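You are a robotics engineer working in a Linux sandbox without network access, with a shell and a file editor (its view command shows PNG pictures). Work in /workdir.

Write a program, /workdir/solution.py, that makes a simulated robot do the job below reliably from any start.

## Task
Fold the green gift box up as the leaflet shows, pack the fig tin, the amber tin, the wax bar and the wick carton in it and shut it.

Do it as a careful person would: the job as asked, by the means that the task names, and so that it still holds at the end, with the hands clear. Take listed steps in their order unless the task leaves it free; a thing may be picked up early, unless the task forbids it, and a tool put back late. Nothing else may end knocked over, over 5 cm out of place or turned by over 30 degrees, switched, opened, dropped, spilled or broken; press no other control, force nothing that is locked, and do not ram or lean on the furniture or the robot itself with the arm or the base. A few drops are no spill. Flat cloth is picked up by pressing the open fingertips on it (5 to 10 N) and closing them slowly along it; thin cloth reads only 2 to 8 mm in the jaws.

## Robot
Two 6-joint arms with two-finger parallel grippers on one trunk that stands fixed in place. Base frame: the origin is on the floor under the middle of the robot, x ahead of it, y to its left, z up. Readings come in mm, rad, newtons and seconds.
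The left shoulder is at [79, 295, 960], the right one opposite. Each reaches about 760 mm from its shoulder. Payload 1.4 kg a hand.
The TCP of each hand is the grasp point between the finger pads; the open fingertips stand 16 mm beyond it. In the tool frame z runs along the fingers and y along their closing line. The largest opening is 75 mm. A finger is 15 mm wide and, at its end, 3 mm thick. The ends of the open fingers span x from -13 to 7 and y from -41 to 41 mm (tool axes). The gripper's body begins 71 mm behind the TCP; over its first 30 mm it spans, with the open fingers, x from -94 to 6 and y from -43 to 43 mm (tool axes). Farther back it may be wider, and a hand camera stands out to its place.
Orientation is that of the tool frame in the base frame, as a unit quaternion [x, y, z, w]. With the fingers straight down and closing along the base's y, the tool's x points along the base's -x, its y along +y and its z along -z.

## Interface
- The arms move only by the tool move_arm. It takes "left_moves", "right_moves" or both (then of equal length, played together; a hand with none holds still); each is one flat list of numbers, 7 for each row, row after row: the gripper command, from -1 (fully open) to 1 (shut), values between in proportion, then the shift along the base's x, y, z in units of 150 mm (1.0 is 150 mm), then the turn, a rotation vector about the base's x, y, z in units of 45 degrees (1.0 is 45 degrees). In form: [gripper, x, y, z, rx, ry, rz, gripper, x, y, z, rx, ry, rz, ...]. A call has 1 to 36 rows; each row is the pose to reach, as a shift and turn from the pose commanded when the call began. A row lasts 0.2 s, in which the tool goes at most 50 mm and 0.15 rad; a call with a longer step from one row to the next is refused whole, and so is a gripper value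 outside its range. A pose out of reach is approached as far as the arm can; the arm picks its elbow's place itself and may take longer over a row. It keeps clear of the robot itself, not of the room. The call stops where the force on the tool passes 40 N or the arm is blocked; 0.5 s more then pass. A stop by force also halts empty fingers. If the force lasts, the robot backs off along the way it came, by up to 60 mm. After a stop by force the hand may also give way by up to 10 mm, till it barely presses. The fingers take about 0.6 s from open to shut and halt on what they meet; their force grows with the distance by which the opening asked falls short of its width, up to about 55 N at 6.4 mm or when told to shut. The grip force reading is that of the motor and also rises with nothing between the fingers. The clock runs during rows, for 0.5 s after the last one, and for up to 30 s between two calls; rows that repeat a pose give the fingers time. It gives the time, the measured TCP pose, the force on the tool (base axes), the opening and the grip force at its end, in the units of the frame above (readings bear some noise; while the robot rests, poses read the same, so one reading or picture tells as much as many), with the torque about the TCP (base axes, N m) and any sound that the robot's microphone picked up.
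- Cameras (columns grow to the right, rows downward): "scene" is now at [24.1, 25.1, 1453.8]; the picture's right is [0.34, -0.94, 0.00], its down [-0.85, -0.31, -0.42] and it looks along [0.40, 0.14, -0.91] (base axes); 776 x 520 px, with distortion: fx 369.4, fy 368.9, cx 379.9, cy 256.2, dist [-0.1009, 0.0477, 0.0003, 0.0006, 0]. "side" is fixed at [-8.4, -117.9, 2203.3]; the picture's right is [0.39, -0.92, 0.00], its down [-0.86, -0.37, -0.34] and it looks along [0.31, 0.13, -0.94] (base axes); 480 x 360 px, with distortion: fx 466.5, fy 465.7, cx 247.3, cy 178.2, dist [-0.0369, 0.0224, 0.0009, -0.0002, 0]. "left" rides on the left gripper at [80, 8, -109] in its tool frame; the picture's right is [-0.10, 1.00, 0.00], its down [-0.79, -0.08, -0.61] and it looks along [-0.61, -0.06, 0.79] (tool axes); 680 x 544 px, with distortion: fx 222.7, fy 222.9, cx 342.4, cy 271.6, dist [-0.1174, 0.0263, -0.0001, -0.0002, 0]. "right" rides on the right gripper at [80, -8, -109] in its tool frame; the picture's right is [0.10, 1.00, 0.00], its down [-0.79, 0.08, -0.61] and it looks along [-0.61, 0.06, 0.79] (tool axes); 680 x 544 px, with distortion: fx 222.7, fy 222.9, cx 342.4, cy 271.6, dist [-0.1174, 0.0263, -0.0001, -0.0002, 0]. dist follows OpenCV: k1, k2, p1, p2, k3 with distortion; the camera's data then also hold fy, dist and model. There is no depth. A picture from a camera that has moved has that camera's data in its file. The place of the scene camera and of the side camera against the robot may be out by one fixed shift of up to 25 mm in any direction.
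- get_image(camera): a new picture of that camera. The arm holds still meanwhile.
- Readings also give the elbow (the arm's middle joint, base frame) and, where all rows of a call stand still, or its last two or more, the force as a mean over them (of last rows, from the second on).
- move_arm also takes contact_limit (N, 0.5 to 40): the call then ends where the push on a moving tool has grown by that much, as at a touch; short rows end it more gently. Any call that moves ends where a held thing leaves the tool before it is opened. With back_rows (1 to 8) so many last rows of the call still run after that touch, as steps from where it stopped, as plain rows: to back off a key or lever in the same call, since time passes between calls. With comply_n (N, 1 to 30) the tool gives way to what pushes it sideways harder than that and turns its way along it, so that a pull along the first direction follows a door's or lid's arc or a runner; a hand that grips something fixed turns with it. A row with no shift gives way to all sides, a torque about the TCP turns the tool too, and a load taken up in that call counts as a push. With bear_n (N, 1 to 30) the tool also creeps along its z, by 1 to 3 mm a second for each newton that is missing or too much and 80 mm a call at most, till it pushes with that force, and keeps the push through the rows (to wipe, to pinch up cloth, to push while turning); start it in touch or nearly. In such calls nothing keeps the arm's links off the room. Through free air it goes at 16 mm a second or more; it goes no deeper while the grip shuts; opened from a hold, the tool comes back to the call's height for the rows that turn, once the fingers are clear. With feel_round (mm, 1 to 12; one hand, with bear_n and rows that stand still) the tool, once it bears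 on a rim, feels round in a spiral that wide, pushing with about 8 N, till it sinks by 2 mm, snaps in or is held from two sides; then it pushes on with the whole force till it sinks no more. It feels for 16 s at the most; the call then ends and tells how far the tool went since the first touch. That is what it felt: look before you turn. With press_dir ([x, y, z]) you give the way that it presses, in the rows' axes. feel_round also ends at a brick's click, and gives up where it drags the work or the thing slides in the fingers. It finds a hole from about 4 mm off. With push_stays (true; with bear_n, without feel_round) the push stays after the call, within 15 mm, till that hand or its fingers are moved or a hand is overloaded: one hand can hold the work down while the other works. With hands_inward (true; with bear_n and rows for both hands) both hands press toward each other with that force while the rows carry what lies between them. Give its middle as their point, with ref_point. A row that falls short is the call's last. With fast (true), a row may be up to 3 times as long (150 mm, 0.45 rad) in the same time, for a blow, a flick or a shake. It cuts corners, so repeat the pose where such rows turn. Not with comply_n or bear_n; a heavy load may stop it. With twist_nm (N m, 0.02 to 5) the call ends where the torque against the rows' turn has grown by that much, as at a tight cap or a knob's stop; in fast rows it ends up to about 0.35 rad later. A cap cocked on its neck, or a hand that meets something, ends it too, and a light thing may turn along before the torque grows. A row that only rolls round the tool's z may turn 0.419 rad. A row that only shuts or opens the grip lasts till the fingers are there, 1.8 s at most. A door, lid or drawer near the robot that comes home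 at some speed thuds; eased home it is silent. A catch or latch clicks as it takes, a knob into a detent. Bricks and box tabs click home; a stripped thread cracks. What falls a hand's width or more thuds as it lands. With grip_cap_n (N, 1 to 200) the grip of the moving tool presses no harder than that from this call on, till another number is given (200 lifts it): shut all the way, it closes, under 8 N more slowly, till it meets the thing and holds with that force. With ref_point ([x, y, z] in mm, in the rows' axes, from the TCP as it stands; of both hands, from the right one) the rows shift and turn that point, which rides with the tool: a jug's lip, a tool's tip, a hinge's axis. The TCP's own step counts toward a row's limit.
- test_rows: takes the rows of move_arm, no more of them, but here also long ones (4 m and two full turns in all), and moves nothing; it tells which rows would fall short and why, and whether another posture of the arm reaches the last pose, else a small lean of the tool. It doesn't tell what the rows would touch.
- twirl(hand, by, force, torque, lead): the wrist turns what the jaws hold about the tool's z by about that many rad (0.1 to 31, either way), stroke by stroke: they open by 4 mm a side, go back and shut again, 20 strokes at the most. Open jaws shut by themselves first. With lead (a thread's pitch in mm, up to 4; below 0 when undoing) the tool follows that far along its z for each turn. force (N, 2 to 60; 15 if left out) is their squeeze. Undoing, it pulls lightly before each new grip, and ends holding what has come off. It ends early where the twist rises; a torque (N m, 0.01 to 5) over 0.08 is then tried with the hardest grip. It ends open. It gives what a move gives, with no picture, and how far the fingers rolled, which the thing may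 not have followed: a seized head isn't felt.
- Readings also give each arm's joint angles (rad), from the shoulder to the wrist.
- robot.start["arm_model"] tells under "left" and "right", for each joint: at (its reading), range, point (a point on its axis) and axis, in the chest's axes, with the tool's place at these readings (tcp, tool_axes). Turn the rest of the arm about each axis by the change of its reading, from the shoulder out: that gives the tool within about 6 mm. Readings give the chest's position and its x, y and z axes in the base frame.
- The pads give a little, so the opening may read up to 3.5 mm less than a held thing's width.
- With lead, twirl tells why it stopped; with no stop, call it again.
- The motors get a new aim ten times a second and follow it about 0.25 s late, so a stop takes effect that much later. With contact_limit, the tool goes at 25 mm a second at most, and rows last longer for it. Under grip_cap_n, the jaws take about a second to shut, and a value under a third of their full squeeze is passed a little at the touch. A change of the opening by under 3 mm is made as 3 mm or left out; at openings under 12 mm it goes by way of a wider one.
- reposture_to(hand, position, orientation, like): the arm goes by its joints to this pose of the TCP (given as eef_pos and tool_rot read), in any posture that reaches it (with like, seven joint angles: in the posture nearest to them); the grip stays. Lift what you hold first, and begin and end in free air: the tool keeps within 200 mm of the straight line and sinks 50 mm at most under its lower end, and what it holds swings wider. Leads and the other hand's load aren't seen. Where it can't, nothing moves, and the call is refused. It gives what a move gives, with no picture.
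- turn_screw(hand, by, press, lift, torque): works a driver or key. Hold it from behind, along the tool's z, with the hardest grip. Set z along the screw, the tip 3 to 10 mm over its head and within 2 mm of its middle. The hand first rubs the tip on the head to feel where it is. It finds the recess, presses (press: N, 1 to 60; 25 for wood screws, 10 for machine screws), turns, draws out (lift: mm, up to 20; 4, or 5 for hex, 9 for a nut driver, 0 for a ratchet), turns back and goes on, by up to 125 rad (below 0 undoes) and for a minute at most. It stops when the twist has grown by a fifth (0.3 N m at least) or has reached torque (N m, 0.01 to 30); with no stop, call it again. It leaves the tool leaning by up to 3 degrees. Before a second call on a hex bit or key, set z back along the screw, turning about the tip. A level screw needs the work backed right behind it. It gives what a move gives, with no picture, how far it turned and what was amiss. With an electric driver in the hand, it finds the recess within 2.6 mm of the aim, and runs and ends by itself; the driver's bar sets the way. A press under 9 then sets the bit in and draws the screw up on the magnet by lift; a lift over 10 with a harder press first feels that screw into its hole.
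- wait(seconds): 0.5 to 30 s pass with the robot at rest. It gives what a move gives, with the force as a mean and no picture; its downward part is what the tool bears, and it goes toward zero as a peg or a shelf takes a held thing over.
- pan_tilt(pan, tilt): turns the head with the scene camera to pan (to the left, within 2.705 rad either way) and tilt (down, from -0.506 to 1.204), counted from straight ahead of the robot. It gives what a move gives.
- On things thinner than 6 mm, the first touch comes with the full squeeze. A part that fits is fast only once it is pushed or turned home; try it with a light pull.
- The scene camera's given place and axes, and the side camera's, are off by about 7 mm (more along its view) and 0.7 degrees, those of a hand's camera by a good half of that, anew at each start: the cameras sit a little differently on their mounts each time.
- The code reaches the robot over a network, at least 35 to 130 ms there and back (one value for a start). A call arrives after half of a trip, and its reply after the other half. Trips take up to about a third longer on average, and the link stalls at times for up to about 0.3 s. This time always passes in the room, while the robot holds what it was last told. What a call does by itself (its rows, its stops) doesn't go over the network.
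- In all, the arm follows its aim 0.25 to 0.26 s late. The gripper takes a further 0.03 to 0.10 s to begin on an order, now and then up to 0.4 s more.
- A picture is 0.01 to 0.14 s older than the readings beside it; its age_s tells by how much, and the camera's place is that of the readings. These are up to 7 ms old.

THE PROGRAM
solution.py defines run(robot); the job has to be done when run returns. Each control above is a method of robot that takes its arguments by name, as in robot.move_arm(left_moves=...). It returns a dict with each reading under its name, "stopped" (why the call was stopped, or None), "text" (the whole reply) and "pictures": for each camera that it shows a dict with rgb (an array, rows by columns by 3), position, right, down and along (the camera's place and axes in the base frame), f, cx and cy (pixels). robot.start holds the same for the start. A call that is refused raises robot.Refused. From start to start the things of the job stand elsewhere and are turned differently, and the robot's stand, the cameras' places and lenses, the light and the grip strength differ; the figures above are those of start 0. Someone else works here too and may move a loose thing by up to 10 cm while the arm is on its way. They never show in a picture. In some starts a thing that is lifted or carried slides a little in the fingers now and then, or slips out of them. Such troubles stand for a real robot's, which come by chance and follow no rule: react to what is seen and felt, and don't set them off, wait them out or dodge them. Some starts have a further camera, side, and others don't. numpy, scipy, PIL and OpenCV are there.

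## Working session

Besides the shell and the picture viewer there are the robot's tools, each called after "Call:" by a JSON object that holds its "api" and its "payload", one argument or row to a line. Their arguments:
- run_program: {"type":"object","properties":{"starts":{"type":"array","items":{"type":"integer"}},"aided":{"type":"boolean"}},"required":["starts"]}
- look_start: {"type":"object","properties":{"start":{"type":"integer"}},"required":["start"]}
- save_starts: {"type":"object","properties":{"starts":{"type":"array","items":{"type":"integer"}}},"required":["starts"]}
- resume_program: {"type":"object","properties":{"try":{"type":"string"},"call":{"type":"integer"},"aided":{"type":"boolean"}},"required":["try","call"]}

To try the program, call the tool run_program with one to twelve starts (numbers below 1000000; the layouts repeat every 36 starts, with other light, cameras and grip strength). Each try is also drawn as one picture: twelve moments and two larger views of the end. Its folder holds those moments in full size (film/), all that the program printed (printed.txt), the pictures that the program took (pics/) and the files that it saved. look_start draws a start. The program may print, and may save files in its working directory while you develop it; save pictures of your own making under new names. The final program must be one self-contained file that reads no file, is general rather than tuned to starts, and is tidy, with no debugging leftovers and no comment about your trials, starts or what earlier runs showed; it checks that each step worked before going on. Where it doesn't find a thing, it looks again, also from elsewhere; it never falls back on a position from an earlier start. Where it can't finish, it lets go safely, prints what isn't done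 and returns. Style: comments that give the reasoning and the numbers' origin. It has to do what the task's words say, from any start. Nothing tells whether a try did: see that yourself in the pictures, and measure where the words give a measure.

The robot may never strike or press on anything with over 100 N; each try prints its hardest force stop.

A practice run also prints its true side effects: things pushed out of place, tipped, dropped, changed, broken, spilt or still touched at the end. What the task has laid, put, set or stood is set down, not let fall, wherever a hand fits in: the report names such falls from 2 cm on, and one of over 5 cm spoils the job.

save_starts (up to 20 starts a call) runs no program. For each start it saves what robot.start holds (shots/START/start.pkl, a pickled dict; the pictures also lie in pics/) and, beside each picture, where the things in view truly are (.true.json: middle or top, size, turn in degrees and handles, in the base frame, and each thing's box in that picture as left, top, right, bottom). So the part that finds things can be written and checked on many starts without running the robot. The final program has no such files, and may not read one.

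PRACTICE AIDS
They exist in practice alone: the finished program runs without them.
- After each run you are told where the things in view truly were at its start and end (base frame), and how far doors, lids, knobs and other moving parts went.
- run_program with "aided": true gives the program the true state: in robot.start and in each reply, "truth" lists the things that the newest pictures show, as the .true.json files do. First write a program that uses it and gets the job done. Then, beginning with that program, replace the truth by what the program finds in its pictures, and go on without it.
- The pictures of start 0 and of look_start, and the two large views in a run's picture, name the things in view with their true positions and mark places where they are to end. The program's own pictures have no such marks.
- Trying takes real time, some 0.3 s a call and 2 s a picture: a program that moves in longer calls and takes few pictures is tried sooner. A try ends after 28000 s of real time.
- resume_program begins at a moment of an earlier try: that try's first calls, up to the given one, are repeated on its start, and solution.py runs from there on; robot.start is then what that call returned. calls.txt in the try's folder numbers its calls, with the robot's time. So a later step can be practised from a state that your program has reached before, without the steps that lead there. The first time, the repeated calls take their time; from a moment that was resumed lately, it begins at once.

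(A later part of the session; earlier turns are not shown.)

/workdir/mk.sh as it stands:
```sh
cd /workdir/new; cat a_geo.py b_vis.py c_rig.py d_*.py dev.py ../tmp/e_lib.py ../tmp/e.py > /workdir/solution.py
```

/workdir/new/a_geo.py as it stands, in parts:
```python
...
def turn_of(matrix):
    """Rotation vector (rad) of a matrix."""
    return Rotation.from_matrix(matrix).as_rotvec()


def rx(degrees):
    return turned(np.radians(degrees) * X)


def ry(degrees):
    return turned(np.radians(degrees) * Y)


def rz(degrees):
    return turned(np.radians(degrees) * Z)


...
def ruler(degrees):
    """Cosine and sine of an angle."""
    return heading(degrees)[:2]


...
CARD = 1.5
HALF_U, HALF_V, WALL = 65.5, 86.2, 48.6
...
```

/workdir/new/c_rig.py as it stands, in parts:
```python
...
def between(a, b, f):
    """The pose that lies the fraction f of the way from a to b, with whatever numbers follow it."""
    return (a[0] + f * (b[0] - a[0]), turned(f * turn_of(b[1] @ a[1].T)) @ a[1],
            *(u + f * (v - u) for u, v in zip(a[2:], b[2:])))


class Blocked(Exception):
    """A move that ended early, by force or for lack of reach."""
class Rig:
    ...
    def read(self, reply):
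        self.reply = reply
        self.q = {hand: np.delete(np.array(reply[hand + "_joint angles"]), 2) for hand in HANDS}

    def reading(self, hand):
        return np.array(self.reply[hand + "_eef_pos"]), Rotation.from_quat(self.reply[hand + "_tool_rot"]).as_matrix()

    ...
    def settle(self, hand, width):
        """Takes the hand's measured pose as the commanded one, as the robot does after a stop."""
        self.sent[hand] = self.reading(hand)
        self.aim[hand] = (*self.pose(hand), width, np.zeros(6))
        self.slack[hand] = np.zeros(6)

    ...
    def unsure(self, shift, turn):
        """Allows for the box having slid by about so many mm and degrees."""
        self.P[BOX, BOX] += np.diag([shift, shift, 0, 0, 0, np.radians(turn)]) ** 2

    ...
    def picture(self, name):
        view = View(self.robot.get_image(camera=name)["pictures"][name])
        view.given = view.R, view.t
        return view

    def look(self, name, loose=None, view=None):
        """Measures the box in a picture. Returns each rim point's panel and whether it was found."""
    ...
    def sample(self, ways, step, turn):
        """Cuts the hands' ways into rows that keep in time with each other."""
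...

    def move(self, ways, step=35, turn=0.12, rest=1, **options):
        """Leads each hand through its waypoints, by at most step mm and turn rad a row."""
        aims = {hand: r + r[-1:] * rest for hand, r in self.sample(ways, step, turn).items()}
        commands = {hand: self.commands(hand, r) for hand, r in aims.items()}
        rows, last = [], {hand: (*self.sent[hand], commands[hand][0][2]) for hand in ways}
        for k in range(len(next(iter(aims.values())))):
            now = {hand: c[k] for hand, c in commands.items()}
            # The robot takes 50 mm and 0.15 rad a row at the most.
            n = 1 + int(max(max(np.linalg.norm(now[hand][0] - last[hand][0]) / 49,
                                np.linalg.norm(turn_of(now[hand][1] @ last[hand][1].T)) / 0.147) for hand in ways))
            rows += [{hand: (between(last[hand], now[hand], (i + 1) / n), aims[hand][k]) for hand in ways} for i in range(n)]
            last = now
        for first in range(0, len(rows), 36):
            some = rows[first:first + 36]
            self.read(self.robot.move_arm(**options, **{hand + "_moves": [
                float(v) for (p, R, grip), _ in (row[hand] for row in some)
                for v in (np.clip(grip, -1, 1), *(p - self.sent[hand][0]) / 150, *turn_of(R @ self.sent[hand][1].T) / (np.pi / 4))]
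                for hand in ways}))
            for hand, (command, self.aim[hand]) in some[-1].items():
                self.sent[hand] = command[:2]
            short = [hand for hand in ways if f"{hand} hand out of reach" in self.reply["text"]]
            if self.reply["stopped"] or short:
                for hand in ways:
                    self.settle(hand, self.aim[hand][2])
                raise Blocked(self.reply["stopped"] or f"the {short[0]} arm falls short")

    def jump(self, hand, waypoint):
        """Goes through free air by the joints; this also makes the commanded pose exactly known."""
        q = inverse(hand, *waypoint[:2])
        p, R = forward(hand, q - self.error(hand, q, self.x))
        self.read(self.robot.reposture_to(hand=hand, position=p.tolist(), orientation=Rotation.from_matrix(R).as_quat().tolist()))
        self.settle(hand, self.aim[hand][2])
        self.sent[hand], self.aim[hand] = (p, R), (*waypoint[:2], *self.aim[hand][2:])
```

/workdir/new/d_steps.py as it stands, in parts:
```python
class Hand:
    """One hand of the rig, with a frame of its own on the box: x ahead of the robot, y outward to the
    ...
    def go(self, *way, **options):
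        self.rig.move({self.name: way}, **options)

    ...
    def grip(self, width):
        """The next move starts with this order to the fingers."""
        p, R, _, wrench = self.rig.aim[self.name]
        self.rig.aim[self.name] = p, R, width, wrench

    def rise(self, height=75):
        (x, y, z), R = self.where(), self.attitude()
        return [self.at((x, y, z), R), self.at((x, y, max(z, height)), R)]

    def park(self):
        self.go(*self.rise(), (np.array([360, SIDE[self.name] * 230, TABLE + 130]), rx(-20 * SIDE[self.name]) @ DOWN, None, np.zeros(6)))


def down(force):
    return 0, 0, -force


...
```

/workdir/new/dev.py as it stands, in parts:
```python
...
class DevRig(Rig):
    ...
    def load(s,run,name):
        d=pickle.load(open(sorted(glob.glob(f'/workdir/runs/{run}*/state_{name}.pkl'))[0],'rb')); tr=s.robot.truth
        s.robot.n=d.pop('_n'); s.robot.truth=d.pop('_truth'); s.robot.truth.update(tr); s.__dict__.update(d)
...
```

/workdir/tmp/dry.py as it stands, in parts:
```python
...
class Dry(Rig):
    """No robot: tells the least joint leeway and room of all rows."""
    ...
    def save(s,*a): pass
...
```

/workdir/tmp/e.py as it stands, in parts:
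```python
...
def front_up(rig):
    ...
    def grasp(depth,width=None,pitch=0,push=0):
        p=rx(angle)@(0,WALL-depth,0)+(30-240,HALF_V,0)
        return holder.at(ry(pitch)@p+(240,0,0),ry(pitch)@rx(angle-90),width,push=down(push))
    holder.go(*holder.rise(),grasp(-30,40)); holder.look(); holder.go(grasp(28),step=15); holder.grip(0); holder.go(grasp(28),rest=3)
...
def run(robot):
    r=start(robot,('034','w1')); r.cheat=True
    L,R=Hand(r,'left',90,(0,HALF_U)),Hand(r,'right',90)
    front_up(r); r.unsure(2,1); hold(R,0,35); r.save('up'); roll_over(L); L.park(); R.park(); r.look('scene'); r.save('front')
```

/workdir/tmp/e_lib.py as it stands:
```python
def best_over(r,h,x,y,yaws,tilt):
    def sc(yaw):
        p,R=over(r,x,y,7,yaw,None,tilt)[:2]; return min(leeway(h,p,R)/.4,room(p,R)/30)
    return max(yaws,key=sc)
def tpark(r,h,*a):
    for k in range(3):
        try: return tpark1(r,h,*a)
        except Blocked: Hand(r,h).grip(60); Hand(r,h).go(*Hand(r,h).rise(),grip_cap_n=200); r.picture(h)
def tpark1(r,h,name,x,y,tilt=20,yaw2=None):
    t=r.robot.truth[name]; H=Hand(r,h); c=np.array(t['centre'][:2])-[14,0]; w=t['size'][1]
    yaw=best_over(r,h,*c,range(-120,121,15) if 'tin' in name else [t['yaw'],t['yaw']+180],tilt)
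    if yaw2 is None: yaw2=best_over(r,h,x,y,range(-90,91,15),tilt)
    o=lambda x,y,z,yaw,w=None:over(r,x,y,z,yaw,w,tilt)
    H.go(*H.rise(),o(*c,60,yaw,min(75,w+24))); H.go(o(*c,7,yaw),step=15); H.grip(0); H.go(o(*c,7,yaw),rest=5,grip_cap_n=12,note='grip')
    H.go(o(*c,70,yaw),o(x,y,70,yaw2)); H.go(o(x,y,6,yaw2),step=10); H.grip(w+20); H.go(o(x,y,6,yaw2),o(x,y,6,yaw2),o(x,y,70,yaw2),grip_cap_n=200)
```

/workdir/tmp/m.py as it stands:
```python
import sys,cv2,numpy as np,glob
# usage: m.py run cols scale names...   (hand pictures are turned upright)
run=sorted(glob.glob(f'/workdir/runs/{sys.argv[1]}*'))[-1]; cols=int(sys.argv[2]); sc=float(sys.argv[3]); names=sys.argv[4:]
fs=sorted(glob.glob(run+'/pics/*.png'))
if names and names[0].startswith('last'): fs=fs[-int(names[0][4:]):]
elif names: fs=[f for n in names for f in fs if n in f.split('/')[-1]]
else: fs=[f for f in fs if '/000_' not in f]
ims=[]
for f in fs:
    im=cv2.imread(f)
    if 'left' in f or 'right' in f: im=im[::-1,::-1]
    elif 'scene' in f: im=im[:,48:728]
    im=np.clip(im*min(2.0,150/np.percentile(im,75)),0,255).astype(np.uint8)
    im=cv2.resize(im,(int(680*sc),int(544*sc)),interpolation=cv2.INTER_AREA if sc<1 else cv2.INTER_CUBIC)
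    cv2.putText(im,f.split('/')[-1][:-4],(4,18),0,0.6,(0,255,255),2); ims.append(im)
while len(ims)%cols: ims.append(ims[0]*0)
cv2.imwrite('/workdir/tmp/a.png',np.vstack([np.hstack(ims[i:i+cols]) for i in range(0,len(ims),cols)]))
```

```bash
cd /workdir; cat > D <<'E'
#!/usr/bin/env python3
exec(open("/workdir/tmp/dry.py").read())
class D2(Dry):
    def move(s,ways,**k):
        m,rm=s.m,s.rm; s.m,s.rm=9,999; Dry.move(s,ways,**k)
        if s.m<.1 or s.rm<5: print('move',s.k,'leeway %.2f'%s.m,s.worst,'room %.0f'%s.rm)
        s.m,s.rm=min(m,s.m),min(rm,s.rm)
    def tfolds(s): return {}
    def angles(s): return ''
    def opening(s,h): return s.aim[h][2]
    def force(s,h): return np.zeros(3)
def start(robot,state):
    global RIG
    RIG=r=D2(0,0,0); d=pickle.load(open(sorted(glob.glob(f'/workdir/runs/{state[0]}*/state_{state[1]}.pkl'))[0],'rb'))
    r.x,r.aim,r.folds=d['x'],d['aim'],d['folds']; r.robot=type('o',(),{'truth':d['_truth']}); return r
def log(*a): pass
exec(open('tmp/e_lib.py').read()); exec(open('tmp/e.py').read())
try: run(None)
finally: print('dry: moves',RIG.k,'leeway %.2f room %.0f'%(RIG.m,RIG.rm))
E
chmod +x D; sed -i 's/ry(pitch)@rx(angle-90),width/ry(pitch)@rx(angle-90)@rz(180),width/' tmp/e_front.py tmp/e.py; ./D; sh mk.sh
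```

```text
dry: moves 26 leeway 0.53 room 28
```

Call:
{"api": "resume_program", "payload": {
  "try": "034_start13",
  "call": 172,
  "aided": true
}}

```text
start 13: the program ran to its end; ended at 428 s after 39 calls; force stops 0; side effects: none; picture: runs/037_start13/film.png
truly, at the start (base frame, mm): green gift box middle [398.0, -27.0, 741.0], turned -88.0 degrees; fig tin middle [269.0, -210.0, 749.0], turned -6.0 degrees; green gift box inside top [400.0, -27.0, 742.0], turned -88.0 degrees; amber tin middle [400.0, -235.0, 749.0], turned 120.0 degrees; wax bar middle [327.0, 194.0, 749.0], turned -88.0 degrees; wick carton middle [246.0, 240.0, 749.0], turned -96.0 degrees; green gift box right side middle [403.0, -138.0, 741.0], turned to -0.0 degrees (shut 90.0, open 0.0); green gift box right front ear middle [311.0, -141.0, 741.0], turned to -0.0 degrees (shut 90.0, open 0.0); green gift box left side middle [394.0, 83.0, 741.0], turned to -0.0 degrees (shut 90.0, open 0.0); green gift box left front ear middle [302.0, 80.0, 741.0], turned to -0.0 degrees (shut 90.0, open 0.0); green gift box right back ear middle [492.0, -134.0, 741.0], turned to 0.0 degrees (shut 90.0, open 0.0); green gift box front wall middle [308.0, -31.0, 741.0], turned to -0.0 degrees (shut 90.0, open 0.0); green gift box left back ear middle [483.0, 87.0, 741.0], turned to 0.0 degrees (shut 90.0, open 0.0); green gift box wall top middle [281.0, -32.0, 741.0], turned to -0.0 degrees (shut 90.0, open 0.0); green gift box inner wall middle [254.0, -33.0, 741.0], turned to -0.0 degrees (shut 90.0, open 0.0); green gift box back wall middle [488.0, -24.0, 741.0], turned to -0.0 degrees (shut 90.0, open 0.0)
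truly, at the end (base frame, mm): green gift box middle [393.0, 12.0, 741.0], turned 179.0 degrees; fig tin middle [578.0, -306.0, 749.0], turned -156.0 degrees; green gift box inside top [393.0, 11.0, 743.0], turned 179.0 degrees; amber tin middle [639.0, -252.0, 749.0], turned 136.0 degrees; wax bar middle [344.0, 374.0, 749.0], turned 90.0 degrees; wick carton middle [284.0, 451.0, 749.0], turned -106.0 degrees; green gift box lid flap middle [389.0, -245.0, 741.0], turned to 0.0 degrees (shut 90.0, open 0.0); green gift box inner wall middle [395.0, 110.0, 812.0], turned to 1.4 degrees (shut 90.0, open 0.0); green gift box lid middle [390.0, -163.0, 741.0], turned to -0.0 degrees (shut 90.0, open 0.0); green gift box wall top middle [395.0, 100.0, 788.0], turned to 1.4 degrees (shut 90.0, open 0.0); green gift box right lid wing middle [290.0, -165.0, 741.0], turned to 0.4 degrees (shut 90.0, open 0.0); green gift box front wall middle [394.0, 88.0, 763.0], turned to 64.6 degrees (shut 90.0, open 0.0); green gift box left lid wing middle [491.0, -168.0, 741.0], turned to 0.0 degrees (shut 90.0, open 0.0); green gift box right front ear middle [323.0, 76.0, 776.0], turned to 90.3 degrees (shut 90.0, open 0.0); green gift box back wall middle [392.0, -78.0, 741.0], turned to 0.0 degrees (shut 90.0, open 0.0); green gift box left front ear middle [465.0, 73.0, 776.0], turned to 90.6 degrees (shut 90.0, open 0.0)
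truly, parts that move: green gift box right side turns from 90 (shut) to 0 (open) degrees: -0 at the start, -0 to 72.4 on the way, 62.8 at the end; green gift box right front ear turns from 90 (shut) to 0 (open) degrees: -0 at the start, -0 to 157.9 on the way, 90.3 at the end; green gift box left side turns from 90 (shut) to 0 (open) degrees: -0 at the start, -0 to 70.8 on the way, 63.1 at the end; green gift box left front ear turns from 90 (shut) to 0 (open) degrees: -0 at the start, -0 to 158.9 on the way, 90.6 at the end; green gift box right back ear turns from 90 (shut) to 0 (open) degrees: 0 at the start, 0 to 90.7 on the way, 90.6 at the end; green gift box front wall turns from 90 (shut) to 0 (open) degrees: -0 at the start, -0 to 125.5 on the way, 64.6 at the end; green gift box left back ear turns from 90 (shut) to 0 (open) degrees: 0 at the start, 0 to 90.5 on the way, 76.1 at the end; green gift box wall top turns from 90 (shut) to 0 (open) degrees: -0 at the start, -0 to 9.8 on the way, 1.4 at the end
```

```bash
cd /workdir; ./L 0 190
```

```text
   look 174 right  190/293 moved [1.1 -1.1 -0.3] box [382 25] -90.4 off [-11.5 2.0 -1.4] 0.6 
   look 179 left  235/351 moved [-2.3 5.1 0.2] box [381 24] -90.4 off [-11.6 0.6 -1.2] 0.6 
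SAVED up at call 193
   look 195 left  151/271 moved [-7.0 -1.4 -0.6] box [383 17] -90.2 off [-10.4 4.6 -1.2] 0.8 
   look 211 scene  325/385  box [381 16] -90.5 off [-11.6 3.7 -1.2] 0.5 
SAVED front at call 211
```

```bash
cd /workdir; cat > tmp/e_front.py <<'E'
def ray(a): return rx(a)@Y
def front(rig):
    hand,holder=Hand(rig,'left',90,(-60,HALF_U)),Hand(rig,'right')
    R=rx(-38); face=(1.5,-4.5,6); length=100.3
    def arc(angle, radius, point, normal=0, radial=0):
        return hand.at(radius*ray(angle), R, 0, point, rx(angle) @ (0, -radial, normal))
    def grasp(depth,angle,width=None,pitch=0,push=0):
        p=rx(angle)@(0,WALL-depth,0)+(25-240,HALF_V,0)
        return holder.at(ry(pitch)@p+(240,0,0),ry(pitch)@rx(angle-90)@rz(180)@ry(-35),width,push=down(push))
    def at(phi,tilt,width=None,d=30,force=5):
        p=CARD/2*Z+WALL*ray(92)+5.9*ray(90+phi/2)+d*ray(90+phi)+2*ray(phi)
        if width is None: width=(1-p[1])/ruler(tilt)[0]
        return hand.at(p,rx(-tilt),width,(1.5,-width/2,16),-force*ray(phi))
    a=rig.folds['right side']
    holder.go(*holder.rise(),grasp(-35,a,40)); holder.look(); holder.go(grasp(28,a),step=15); holder.grip(0); holder.go(grasp(28,a),rest=3)
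    holder.go(grasp(28,94))
    hand.go(*hand.rise(), hand.at((0, length + 15, 75), R, 0), hand.at((0, length + 15, 25), R))
    hand.go(hand.at((0, length + 11, 7), R), step=15)
    hand.look()
    holder.go(grasp(28,94,pitch=6),step=10); rig.picture('left')
    hand.go(hand.at((0, length-12, 4), R), step=8)
    rig.move({'right':[grasp(28,94),grasp(28,94,push=12)],'left':[arc(22,92,face),arc(26,90,face,2,2)]},step=8)
    hand.go(*(arc(a, r, face, 2, 2) for a,r in ((30,75),(30,49))), step=8)
    hand.go(*(arc(a, 49, face, 4, 2) for a in (40,48,56)), step=8)
    hand.go(*(arc(a, 38, (1.5,-3,16), 4) for a in (65,75,85,91)), step=8,rest=3); hand.rig.picture('left'); rig.save('up')
    hand.go(hand.at((0,4,60),rx(-45),0),at(0,50,0),at(20,50,8),at(40,50,24),step=10); hand.rig.picture('left')
    hand.go(at(60,50),at(75,47),at(90,42),step=10); hand.rig.picture('left')
    hand.go(at(105,38),at(120,33),at(135,26),step=10); hand.rig.picture('left')
    hand.go(at(150,16,force=0),at(165,8,force=0),step=10)
    hand.grip(0); hand.go(hand.at((0,-3,16),rx(-3),0),rest=4,grip_cap_n=25); hand.rig.picture('left')
    hand.grip(40); hand.go(hand.at((0,-3,16),rx(-3)),rest=3,grip_cap_n=200); hand.go(*hand.rise(90)); hand.rig.picture('left')
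    hand.park(); holder.go(grasp(28,90)); holder.grip(40); holder.go(grasp(28,90),grasp(28,90),grasp(-35,90),step=15); holder.park()
E
cat tmp/e_front.py > tmp/e.py; cat >> tmp/e.py <<'E'
def run(robot):
    r=start(robot,('034','w1')); r.cheat=True; r.quiet=False
    front(r); r.unsure(3,2); r.look('scene'); r.save('front')
E
./D; sh mk.sh
```

```text
dry: moves 23 leeway 0.58 room 28
```

Call:
{"api": "resume_program", "payload": {
  "try": "034_start13",
  "call": 172,
  "aided": true
}}

```text
start 13: the program ran to its end; ended at 423 s after 33 calls; force stops 0; side effects: none; picture: runs/038_start13/film.png
truly, at the start (base frame, mm): green gift box middle [398.0, -27.0, 741.0], turned -88.0 degrees; fig tin middle [269.0, -210.0, 749.0], turned -6.0 degrees; green gift box inside top [400.0, -27.0, 742.0], turned -88.0 degrees; amber tin middle [400.0, -235.0, 749.0], turned 120.0 degrees; wax bar middle [327.0, 194.0, 749.0], turned -88.0 degrees; wick carton middle [246.0, 240.0, 749.0], turned -96.0 degrees; green gift box right side middle [403.0, -138.0, 741.0], turned to -0.0 degrees (shut 90.0, open 0.0); green gift box right front ear middle [311.0, -141.0, 741.0], turned to -0.0 degrees (shut 90.0, open 0.0); green gift box left side middle [394.0, 83.0, 741.0], turned to -0.0 degrees (shut 90.0, open 0.0); green gift box left front ear middle [302.0, 80.0, 741.0], turned to -0.0 degrees (shut 90.0, open 0.0); green gift box right back ear middle [492.0, -134.0, 741.0], turned to 0.0 degrees (shut 90.0, open 0.0); green gift box front wall middle [308.0, -31.0, 741.0], turned to -0.0 degrees (shut 90.0, open 0.0); green gift box left back ear middle [483.0, 87.0, 741.0], turned to 0.0 degrees (shut 90.0, open 0.0); green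 gift box wall top middle [281.0, -32.0, 741.0], turned to -0.0 degrees (shut 90.0, open 0.0); green gift box inner wall middle [254.0, -33.0, 741.0], turned to -0.0 degrees (shut 90.0, open 0.0); green gift box back wall middle [488.0, -24.0, 741.0], turned to -0.0 degrees (shut 90.0, open 0.0)
truly, at the end (base frame, mm): green gift box middle [393.0, 24.0, 741.0], turned 179.0 degrees; fig tin middle [578.0, -306.0, 749.0], turned -156.0 degrees; green gift box inside top [393.0, 23.0, 743.0], turned 179.0 degrees; amber tin middle [639.0, -252.0, 749.0], turned 136.0 degrees; wax bar middle [344.0, 374.0, 749.0], turned 90.0 degrees; wick carton middle [284.0, 451.0, 749.0], turned -106.0 degrees; green gift box inner wall middle [395.0, 111.0, 808.0], turned to 1.5 degrees (shut 90.0, open 0.0); green gift box lid flap middle [388.0, -232.0, 741.0], turned to 0.0 degrees (shut 90.0, open 0.0); green gift box wall top middle [395.0, 119.0, 782.0], turned to 54.8 degrees (shut 90.0, open 0.0); green gift box lid middle [389.0, -151.0, 741.0], turned to 0.1 degrees (shut 90.0, open 0.0); green gift box front wall middle [394.0, 105.0, 760.0], turned to 51.8 degrees (shut 90.0, open 0.0); green gift box right front ear middle [332.0, 89.0, 770.0], turned to 89.4 degrees (shut 90.0, open 0.0); green gift box right lid wing middle [289.0, -152.0, 741.0], turned to 0.4 degrees (shut 90.0, open 0.0); green gift box left front ear middle [456.0, 87.0, 770.0], turned to 88.6 degrees (shut 90.0, open 0.0); green gift box left lid wing middle [490.0, -156.0, 741.0], turned to 0.7 degrees (shut 90.0, open 0.0); green gift box back wall middle [391.0, -66.0, 741.0], turned to -0.1 degrees (shut 90.0, open 0.0)
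truly, parts that move: green gift box right side turns from 90 (shut) to 0 (open) degrees: -0 at the start, -0 to 91.9 on the way, 79.9 at the end; green gift box right front ear turns from 90 (shut) to 0 (open) degrees: -0 at the start, -0 to 108.1 on the way, 89.4 at the end; green gift box left side turns from 90 (shut) to 0 (open) degrees: -0 at the start, -0 to -0 on the way, -0 at the end; green gift box left front ear turns from 90 (shut) to 0 (open) degrees: -0 at the start, -0 to 120.5 on the way, 88.6 at the end; green gift box right back ear turns from 90 (shut) to 0 (open) degrees: 0 at the start, 0 to 90.7 on the way, 90.6 at the end; green gift box front wall turns from 90 (shut) to 0 (open) degrees: -0 at the start, -0 to 91.2 on the way, 51.8 at the end; green gift box left back ear turns from 90 (shut) to 0 (open) degrees: 0 at the start, 0 to 90.5 on the way, 90.4 at the end; green gift box wall top turns from 90 (shut) to 0 (open) degrees: -0 at the start, -0 to 100.6 on the way, 54.8 at the end
```

```bash
cd /workdir; ./L 0 190
```

```text
173  r [25 -111 80] is [27 -113 78] F [1 0 2] w40.7 g0  BOX[393 23 741 -91 0]
   look 174 right  156/191 moved [0.5 0.1 -1.1] box [381 24] -90.5 off [-12.0 1.3 -1.5] 0.5 
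175  r [25 -92 20] is [28 -95 17] F [-0 -1 2] w40.7 g0  
176  r [25 -92 20] is [28 -94 17] F [1 -1 2] w1.5 g58  BOX[390 24 741 -91 0]
177  r [25 -85 21] is [25 -83 22] F [-1 0 0] w1.5 g58  rs=92 BOX[395 25 743 -91 1]
178  l [-181 -60 25] is [-179 -60 24] F [1 0 1] w0.0 g43  
179  l [-177 -60 7] is [-174 -63 5] F [-1 -0 2] w0.0 g43  
   look 180 left  221/353 moved [-1.5 2.1 -1.3] box [382 24] -90.8 off [-13.2 -0.7 -3.2] 0.2 tilt 1 
181  r [28 -85 43] is [31 -86 40] F [-3 2 -1] w1.5 g58  bw=2 BOX[392 21 762 -91 6]
183  l [-154 -60 4] is [-152 -63 2] F [-1 -0 2] w0.0 g44  
184  r [25 -85 21] is [27 -88 16] F [2 -0 15] w1.7 g58  bw=0 fw=23 iw=9 wt=10 BOX[395 23 741 -91 0]
184  l [-144 -60 29] is [-139 -62 28] F [-3 1 -1] w0.0 g44  
185  l [-105 -60 14] is [-102 -66 13] F [-3 -2 2] w0.0 g44  fw=44
186  l [-90 -60 30] is [-84 -63 30] F [-2 1 -3] w0.0 g44  fw=60 iw=5 wt=5
187  l [-67 -60 36] is [-66 -63 33] F [-5 0 -1] w0.0 g44  fw=90 iw=1 wt=1
SAVED up at call 188
189  l [-52 -60 70] is [-48 -62 70] F [-5 -0 7] w23.8 g0  iw=11 lfe=99 wt=28
191  l [-48 -60 39] is [-37 -61 71] F [-10 -2 17] w50.5 g0  iw=7 lfe=116 wt=68
193  l [-51 -60 24] is [-38 -61 56] F [-4 -2 20] w33.6 g0  iw=3 lfe=120 rfe=108 wt=90
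195  l [-57 -60 20] is [-42 -60 49] F [-4 -3 17] w17.9 g0  
196  l [-62 -60 16] is [-50 -61 47] F [-4 -2 19] w0.0 g45  
198  l [-62 -60 16] is [-49 -60 49] F [-3 -1 19] w39.7 g0  fw=69 lfe=89 rfe=103 wt=101
199  l [-49 -60 90] is [-48 -60 86] F [-1 0 -2] w40.1 g0  fw=58 iw=1 wt=60
201  l [-200 -26 116] is [-198 -28 112] F [0 -1 0] w40.1 g0  fw=52 wt=55
202  r [25 -86 21] is [24 -88 19] F [-1 3 -2] w1.5 g58  rfe=90 rs=90 BOX[393 24 741 -91 0]
203  r [25 -86 84] is [24 -86 82] F [0 -0 -2] w39.5 g0  rs=80
204  r [249 -20 116] is [253 -21 116] F [-1 -3 0] w39.5 g0  
   look 205 scene  334/468  box [380 26] -90.9 off [-13.2 2.1 -1.2] 0.1 
SAVED front at call 205
```

```bash
cd /workdir; python3 tmp/m.py 038 3 0.8 last7; python3 - <<'E'
import cv2,glob,numpy as np
fs=sorted(glob.glob('/workdir/runs/038_start13/pics/*left.png'))[-6:]
ims=[cv2.resize(cv2.imread(f)[::-1,::-1][170:470,170:560],None,fx=1.4,fy=1.4,interpolation=cv2.INTER_CUBIC) for f in fs]
ims=[np.clip(i*1.8,0,255).astype(np.uint8) for i in ims]
cv2.imwrite('/workdir/tmp/a.png',np.vstack([np.hstack(ims[:3]),np.hstack(ims[3:])]))
E
```

```text
(no output)
```

View /workdir/tmp/a.png

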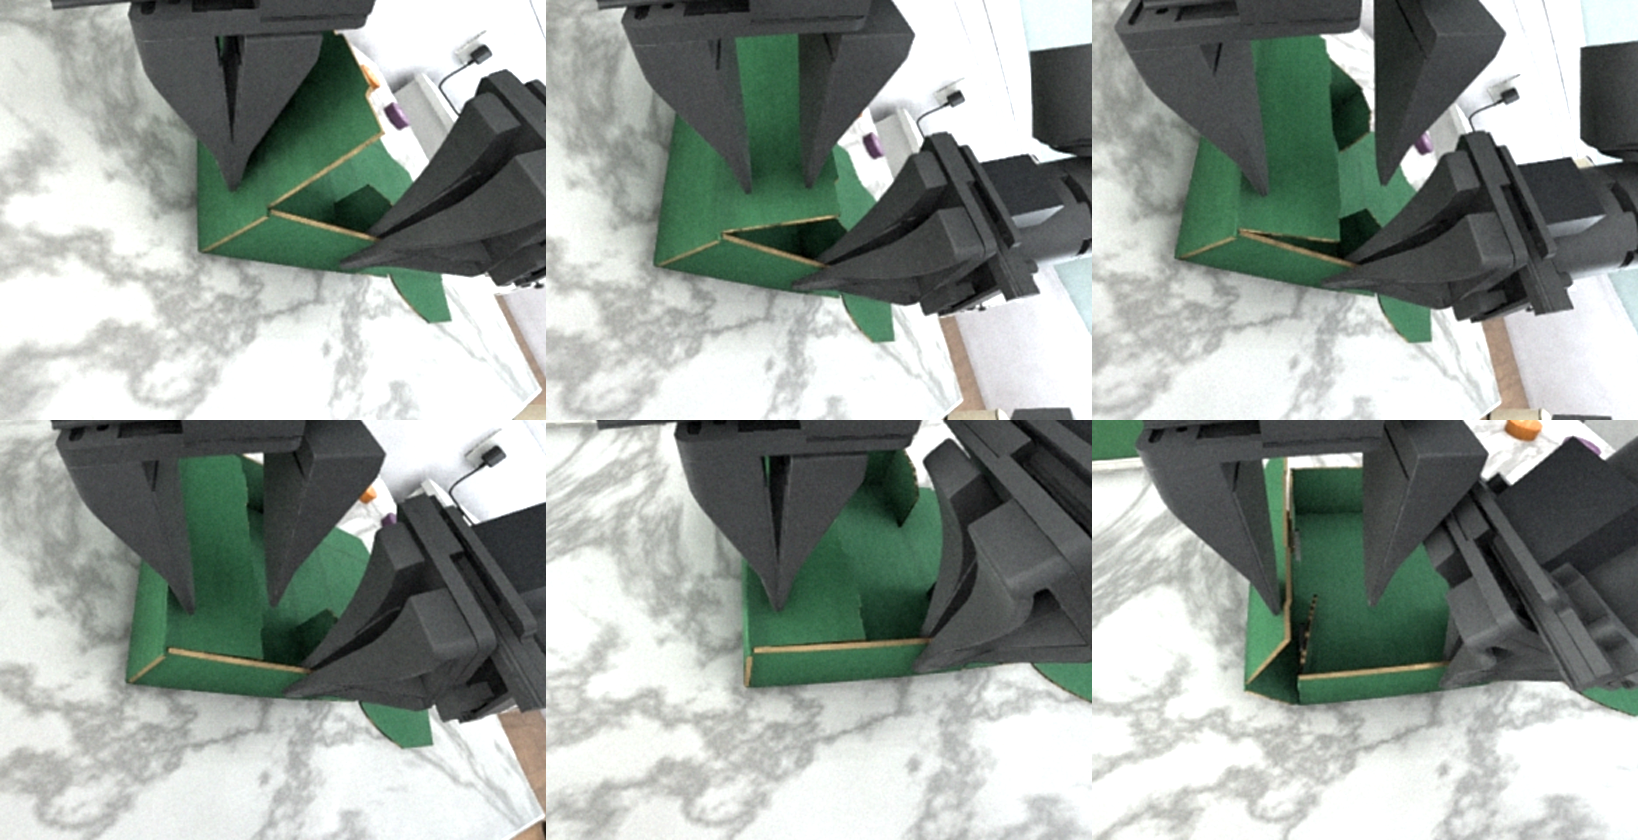

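```bash
cd /workdir; python3 - <<'E'
s=open('tmp/e_front.py').read()
a=s.index('    def at(phi'); b=s.index("    a=rig.folds")
s=s[:a]+'''    def at(phi,tilt,gap,d=28,force=4):
        p=CARD/2*Z+WALL*ray(91)+5.9*ray(90+min(phi,90))+d*ray(90+phi)+2*ray(phi)
        width=(gap-p[1])/ruler(tilt)[0]
        return hand.at(p,rx(-tilt),width,(1.5,-width/2,16),-force*ray(phi))
'''+s[b:]
a=s.index('    hand.go(hand.at((0,4,60)'); b=s.index("    hand.grip(0); hand.go(hand.at((0,-3,16)")
s=s[:a]+'''    hand.go(hand.at((0,4,60),rx(-45),0),at(0,45,25),at(20,45,22),at(40,45,18),step=10)
    hand.go(at(60,45,15),at(80,42,12),step=10); hand.rig.picture('left')
    hand.go(at(95,40,9),at(110,36,5),step=10); hand.rig.picture('left')
    hand.go(at(125,32,3),at(140,24,2),step=10); hand.rig.picture('left')
    hand.go(at(155,14,2,force=0),at(168,6,2,force=0),step=10); hand.rig.picture('left')
'''+s[b:]
open('tmp/e_front.py','w').write(s)
E
cat tmp/e_front.py > tmp/e.py; cat >> tmp/e.py <<'E'
def run(robot):
    r=start(robot,('034','w1')); r.cheat=True; r.quiet=False
    front(r); r.unsure(3,2); r.look('scene'); r.save('front')
E
./D; sh mk.sh
```

```text
dry: moves 24 leeway 0.58 room 28
```

Call:
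{"api": "resume_program", "payload": {
  "try": "034_start13",
  "call": 172,
  "aided": true
}}

```text
start 13: the program crashed; ended at 407 s after 22 calls; force stops 0; side effects: gift front is still touched; gift inner is still touched; gift right side is still touched; picture: runs/039_start13/film.png
truly, at the start (base frame, mm): green gift box middle [398.0, -27.0, 741.0], turned -88.0 degrees; fig tin middle [269.0, -210.0, 749.0], turned -6.0 degrees; green gift box inside top [400.0, -27.0, 742.0], turned -88.0 degrees; amber tin middle [400.0, -235.0, 749.0], turned 120.0 degrees; wax bar middle [327.0, 194.0, 749.0], turned -88.0 degrees; wick carton middle [246.0, 240.0, 749.0], turned -96.0 degrees; green gift box right side middle [403.0, -138.0, 741.0], turned to -0.0 degrees (shut 90.0, open 0.0); green gift box right front ear middle [311.0, -141.0, 741.0], turned to -0.0 degrees (shut 90.0, open 0.0); green gift box left side middle [394.0, 83.0, 741.0], turned to -0.0 degrees (shut 90.0, open 0.0); green gift box left front ear middle [302.0, 80.0, 741.0], turned to -0.0 degrees (shut 90.0, open 0.0); green gift box right back ear middle [492.0, -134.0, 741.0], turned to 0.0 degrees (shut 90.0, open 0.0); green gift box front wall middle [308.0, -31.0, 741.0], turned to -0.0 degrees (shut 90.0, open 0.0); green gift box left back ear middle [483.0, 87.0, 741.0], turned to 0.0 degrees (shut 90.0, open 0.0); green gift box wall top middle [281.0, -32.0, 741.0], turned to -0.0 degrees (shut 90.0, open 0.0); green gift box inner wall middle [254.0, -33.0, 741.0], turned to -0.0 degrees (shut 90.0, open 0.0); green gift box back wall middle [488.0, -24.0, 741.0], turned to -0.0 degrees (shut 90.0, open 0.0)
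truly, at the end (base frame, mm): green gift box middle [395.0, 23.0, 741.0], turned 179.0 degrees; fig tin middle [578.0, -306.0, 749.0], turned -156.0 degrees; green gift box inside top [395.0, 21.0, 743.0], turned 179.0 degrees; amber tin middle [639.0, -252.0, 749.0], turned 136.0 degrees; wax bar middle [344.0, 374.0, 749.0], turned 90.0 degrees; wick carton middle [284.0, 451.0, 749.0], turned -106.0 degrees; green gift box right front ear middle [340.0, 86.0, 764.0], turned to 90.0 degrees (shut 90.0, open 0.0); green gift box right side middle [310.0, 24.0, 766.0], turned to 91.8 degrees (shut 90.0, open 0.0); green gift box right back ear middle [335.0, -39.0, 764.0], turned to 90.6 degrees (shut 90.0, open 0.0); green gift box wall top middle [396.0, 92.0, 792.0], turned to 42.8 degrees (shut 90.0, open 0.0); green gift box inner wall middle [396.0, 71.0, 780.0], turned to 90.9 degrees (shut 90.0, open 0.0); green gift box front wall middle [396.0, 91.0, 766.0], turned to 83.6 degrees (shut 90.0, open 0.0); green gift box back wall middle [394.0, -67.0, 741.0], turned to 0.0 degrees (shut 90.0, open 0.0); green gift box left front ear middle [453.0, 85.0, 765.0], turned to 89.3 degrees (shut 90.0, open 0.0); green gift box left back ear middle [454.0, -41.0, 765.0], turned to 90.4 degrees (shut 90.0, open 0.0); green gift box right lid wing middle [292.0, -154.0, 741.0], turned to 0.4 degrees (shut 90.0, open 0.0)
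truly, parts that move: green gift box right side turns from 90 (shut) to 0 (open) degrees: -0 at the start, -0 to 91.8 on the way, 91.8 at the end; green gift box right front ear turns from 90 (shut) to 0 (open) degrees: -0 at the start, -0 to 90 on the way, 90 at the end; green gift box left side turns from 90 (shut) to 0 (open) degrees: -0 at the start, -0 to -0 on the way, -0 at the end; green gift box left front ear turns from 90 (shut) to 0 (open) degrees: -0 at the start, -0 to 113.7 on the way, 89.3 at the end; green gift box right back ear turns from 90 (shut) to 0 (open) degrees: 0 at the start, 0 to 90.7 on the way, 90.6 at the end; green gift box front wall turns from 90 (shut) to 0 (open) degrees: -0 at the start, -0 to 90.5 on the way, 83.6 at the end; green gift box left back ear turns from 90 (shut) to 0 (open) degrees: 0 at the start, 0 to 90.5 on the way, 90.4 at the end; green gift box wall top turns from 90 (shut) to 0 (open) degrees: -0 at the start, -0 to 70.9 on the way, 42.8 at the end
Traceback (most recent call last):
  File "solution.py", line 937, in run
    front(r); r.unsure(3,2); r.look('scene'); r.save('front')
    ~~~~~^^^
  File "solution.py", line 930, in front
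    hand.go(at(125,32,3),at(140,24,2),step=10); hand.rig.picture('left')
    ~~~~~~~^^^^^^^^^^^^^^^^^^^^^^^^^^^^^^^^^^^
  File "solution.py", line 671, in go
    self.rig.move({self.name: way}, **options)
    ~~~~~~~~~~~~~^^^^^^^^^^^^^^^^^^^^^^^^^^^^^
  File "solution.py", line 876, in move
    try: Rig.move(s,ways,**kw)
         ~~~~~~~~^^^^^^^^^^^^^
  File "solution.py", line 646, in move
    raise Blocked(self.reply["stopped"] or f"the {short[0]} arm falls short")
<run_path>.Blocked: stopped in row 4 (left hand): the held thing left the tool; the commanded pose is now the measured one
```

```bash
cd /workdir; ./L 0 190 | tail -16
```

```text
177  r [25 -85 21] is [25 -83 21] F [1 -3 1] w1.5 g58  rs=92 BOX[396 26 743 -91 1]
178  l [-181 -60 25] is [-179 -60 24] F [-0 -0 2] w0.0 g44  
179  l [-177 -60 7] is [-174 -63 5] F [-0 -0 2] w0.0 g44  
   look 180 left  236/352 moved [-1.2 1.3 -1.2] box [382 24] -90.8 off [-14.0 -1.6 -3.2] 0.2 tilt 1 
181  r [28 -85 43] is [31 -86 41] F [-2 3 -1] w1.5 g59  bw=2 BOX[392 21 762 -91 6]
183  l [-154 -60 4] is [-151 -63 2] F [-0 -0 1] w0.0 g43  
184  r [25 -85 21] is [27 -88 16] F [2 -1 14] w1.7 g58  bw=0 fw=22 iw=8 wt=9 BOX[395 22 741 -91 0]
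184  l [-144 -60 29] is [-140 -64 27] F [-3 1 -2] w0.0 g44  
185  l [-105 -60 14] is [-102 -64 13] F [-3 1 1] w0.0 g43  fw=42 iw=10 wt=11
186  l [-90 -60 30] is [-83 -63 29] F [-1 1 -4] w0.0 g44  fw=60 iw=5 wt=6
187  l [-67 -60 36] is [-65 -63 33] F [-5 -2 -0] w0.0 g44  fw=90 iw=1 wt=2
SAVED up at call 188
189  l [-64 -60 57] is [-59 -63 55] F [-3 2 4] w55.3 g1  iw=14 lfe=101 wt=32
190  l [-55 -60 37] is [-50 -63 36] F [-2 -2 6] w63.3 g1  lfe=114 wt=65
192  l [-51 -60 28] is [-49 -62 29] F [-3 0 4] w47.7 g1  iw=32 lfe=110 wt=71
194  l [-53 -60 23] is [-53 -61 29] F [0 1 -1] w31.0 g2 ['stopped in row 4 (left hand): the held thing left the tool; the commanded pose is now the measured one'] fw=84 iw=91 lfe=89 wt=43
```

```bash
cd /workdir; python3 - <<'E'
p='new/c_rig.py'; s=open(p).read()
a=s.index('    def move(self'); b=s.index('    def jump(self')
s=s[:a]+'''    def move(self, ways, step=35, turn=0.12, rest=1, carrying=False, **options):
        """Leads each hand through its waypoints, by at most step mm and turn rad a row."""
        aims = {hand: r + r[-1:] * rest for hand, r in self.sample(ways, step, turn).items()}
        commands = {hand: self.commands(hand, r) for hand, r in aims.items()}
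        done, count = 0, len(next(iter(aims.values())))
        while done < count:
            rows, last = [], {hand: (*self.sent[hand], commands[hand][done][2]) for hand in ways}
            for k in range(done, count):
                now = {hand: c[k] for hand, c in commands.items()}
                # The robot takes 50 mm and 0.15 rad a row at the most, and 36 rows a call.
                n = 1 + int(max(max(np.linalg.norm(now[hand][0] - last[hand][0]) / 49,
                                    np.linalg.norm(turn_of(now[hand][1] @ last[hand][1].T)) / 0.147) for hand in ways))
                if len(rows) + n > 36:
                    break
                rows += [(k, {hand: between(last[hand], now[hand], (i + 1) / n) for hand in ways}) for i in range(n)]
                last = now
            self.read(self.robot.move_arm(**options, **{hand + "_moves": [
                float(v) for p, R, grip in (row[hand] for _, row in rows)
                for v in (np.clip(grip, -1, 1), *(p - self.sent[hand][0]) / 150, *turn_of(R @ self.sent[hand][1].T) / (np.pi / 4))]
                for hand in ways}))
            stop = self.reply["stopped"] or next((f"the {hand} arm falls short" for hand in ways
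                                                  if f"{hand} hand out of reach" in self.reply["text"]), "")
            row = re.search(r"in row (\\d+)", stop)
            k = rows[min(int(row[1]), len(rows)) - 1 if row else -1][0]
            for hand in ways:
                self.aim[hand], self.sent[hand] = aims[hand][k], (self.reading(hand) if stop else last[hand])[:2]
            # Card that gives way between the fingers is also reported as a thing that has left them.
            if stop and (carrying or "left the tool" not in stop):
                for hand in ways:
                    self.settle(hand, self.aim[hand][2])
                raise Blocked(stop)
            done = max(k, done + 1) if stop else k + 1

'''+s[b:]
open(p,'w').write(s)
p='new/a_geo.py'; s=open(p).read(); open(p,'w').write('import re\n'+s)
E
sh mk.sh
```

```text
(no output)
```

Call:
{"api": "resume_program", "payload": {
  "try": "034_start13",
  "call": 172,
  "aided": true
}}

```text
start 13: the program ran to its end; ended at 426 s after 37 calls; force stops 0; side effects: none; picture: runs/040_start13/film.png
truly, at the start (base frame, mm): green gift box middle [398.0, -27.0, 741.0], turned -88.0 degrees; fig tin middle [269.0, -210.0, 749.0], turned -6.0 degrees; green gift box inside top [400.0, -27.0, 742.0], turned -88.0 degrees; amber tin middle [400.0, -235.0, 749.0], turned 120.0 degrees; wax bar middle [327.0, 194.0, 749.0], turned -88.0 degrees; wick carton middle [246.0, 240.0, 749.0], turned -96.0 degrees; green gift box right side middle [403.0, -138.0, 741.0], turned to -0.0 degrees (shut 90.0, open 0.0); green gift box right front ear middle [311.0, -141.0, 741.0], turned to -0.0 degrees (shut 90.0, open 0.0); green gift box left side middle [394.0, 83.0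, 741.0], turned to -0.0 degrees (shut 90.0, open 0.0); green gift box left front ear middle [302.0, 80.0, 741.0], turned to -0.0 degrees (shut 90.0, open 0.0); green gift box right back ear middle [492.0, -134.0, 741.0], turned to 0.0 degrees (shut 90.0, open 0.0); green gift box front wall middle [308.0, -31.0, 741.0], turned to -0.0 degrees (shut 90.0, open 0.0); green gift box left back ear middle [483.0, 87.0, 741.0], turned to 0.0 degrees (shut 90.0, open 0.0); green gift box wall top middle [281.0, -32.0, 741.0], turned to -0.0 degrees (shut 90.0, open 0.0); green gift box inner wall middle [254.0, -33.0, 741.0], turned to -0.0 degrees (shut 90.0, open 0.0); green gift box back wall middle [488.0, -24.0, 741.0], turned to -0.0 degrees (shut 90.0, open 0.0)
truly, at the end (base frame, mm): green gift box middle [422.0, 60.0, 741.0], turned -180.0 degrees; fig tin middle [578.0, -306.0, 749.0], turned -156.0 degrees; green gift box inside top [422.0, 59.0, 743.0], turned -180.0 degrees; amber tin middle [639.0, -252.0, 749.0], turned 136.0 degrees; wax bar middle [344.0, 374.0, 749.0], turned 90.0 degrees; wick carton middle [284.0, 451.0, 749.0], turned -106.0 degrees; green gift box wall top middle [422.0, 157.0, 782.0], turned to 36.6 degrees (shut 90.0, open 0.0); green gift box inner wall middle [422.0, 138.0, 798.0], turned to 57.7 degrees (shut 90.0, open 0.0); green gift box right front ear middle [360.0, 123.0, 770.0], turned to 89.3 degrees (shut 90.0, open 0.0); green gift box front wall middle [422.0, 141.0, 760.0], turned to 50.1 degrees (shut 90.0, open 0.0); green gift box lid flap middle [424.0, -197.0, 741.0], turned to 0.1 degrees (shut 90.0, open 0.0); green gift box lid middle [423.0, -115.0, 741.0], turned to -0.4 degrees (shut 90.0, open 0.0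); green gift box left front ear middle [484.0, 124.0, 770.0], turned to 88.4 degrees (shut 90.0, open 0.0); green gift box right lid wing middle [323.0, -119.0, 742.0], turned to 0.4 degrees (shut 90.0, open 0.0); green gift box right side middle [332.0, 60.0, 765.0], turned to 79.6 degrees (shut 90.0, open 0.0); green gift box left lid wing middle [524.0, -118.0, 742.0], turned to 0.7 degrees (shut 90.0, open 0.0)
truly, parts that move: green gift box right side turns from 90 (shut) to 0 (open) degrees: -0 at the start, -0 to 91.8 on the way, 79.6 at the end; green gift box right front ear turns from 90 (shut) to 0 (open) degrees: -0 at the start, -0 to 90 on the way, 89.3 at the end; green gift box left side turns from 90 (shut) to 0 (open) degrees: -0 at the start, -0 to -0 on the way, -0 at the end; green gift box left front ear turns from 90 (shut) to 0 (open) degrees: -0 at the start, -0 to 113.8 on the way, 88.4 at the end; green gift box right back ear turns from 90 (shut) to 0 (open) degrees: 0 at the start, 0 to 90.7 on the way, 90.5 at the end; green gift box front wall turns from 90 (shut) to 0 (open) degrees: -0 at the start, -0 to 90.5 on the way, 50.1 at the end; green gift box left back ear turns from 90 (shut) to 0 (open) degrees: 0 at the start, 0 to 90.5 on the way, 90.3 at the end; green gift box wall top turns from 90 (shut) to 0 (open) degrees: -0 at the start, -0 to 70 on the way, 36.6 at the end
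```

```bash
cd /workdir; ./L 0 190 | tail -14
```

```text
189  l [-64 -60 57] is [-59 -61 55] F [-3 -1 5] w55.3 g1  iw=14 lfe=101 wt=32
190  l [-55 -60 37] is [-50 -61 36] F [-2 -3 4] w63.1 g0  lfe=114 wt=66
192  l [-51 -60 28] is [-49 -61 29] F [-2 -0 4] w47.7 g0  iw=35 lfe=109 wt=70
195  l [-53 -60 23] is [-52 -60 29] F [-2 -4 5] w30.6 g4  iw=84 lfe=101 wt=44
198  l [-59 -60 22] is [-58 -60 24] F [-2 -4 1] w16.0 g2  fw=89 iw=97 lfe=90 wt=66
200  l [-62 -60 16] is [-62 -61 22] F [-2 -2 6] w7.8 g26  iw=110 wt=70 BOX[396 24 741 -90 0]
202  l [-62 -60 16] is [-61 -62 18] F [-1 -2 3] w39.9 g0  iw=93 wt=59
203  l [-61 -62 90] is [-59 -63 88] F [3 2 -3] w39.7 g0  fw=52 iw=58 wt=37
205  l [-200 -26 116] is [-202 -28 115] F [0 -4 -1] w39.7 g0  
206  r [25 -86 21] is [-5 -59 48] F [-2 2 -1] w1.5 g58  bw=2 rs=80 BOX[422 59 768 -89 8]
207  r [25 -86 84] is [-6 -59 113] F [-1 1 -2] w39.5 g0  BOX[422 60 741 -90 0]
208  r [249 -20 116] is [223 9 144] F [-0 -4 -1] w39.5 g0  
   look 209 scene  51/468  box [389 24] -90.8 off [-32.9 -35.7 -1.1] -0.8 
SAVED front at call 209
```

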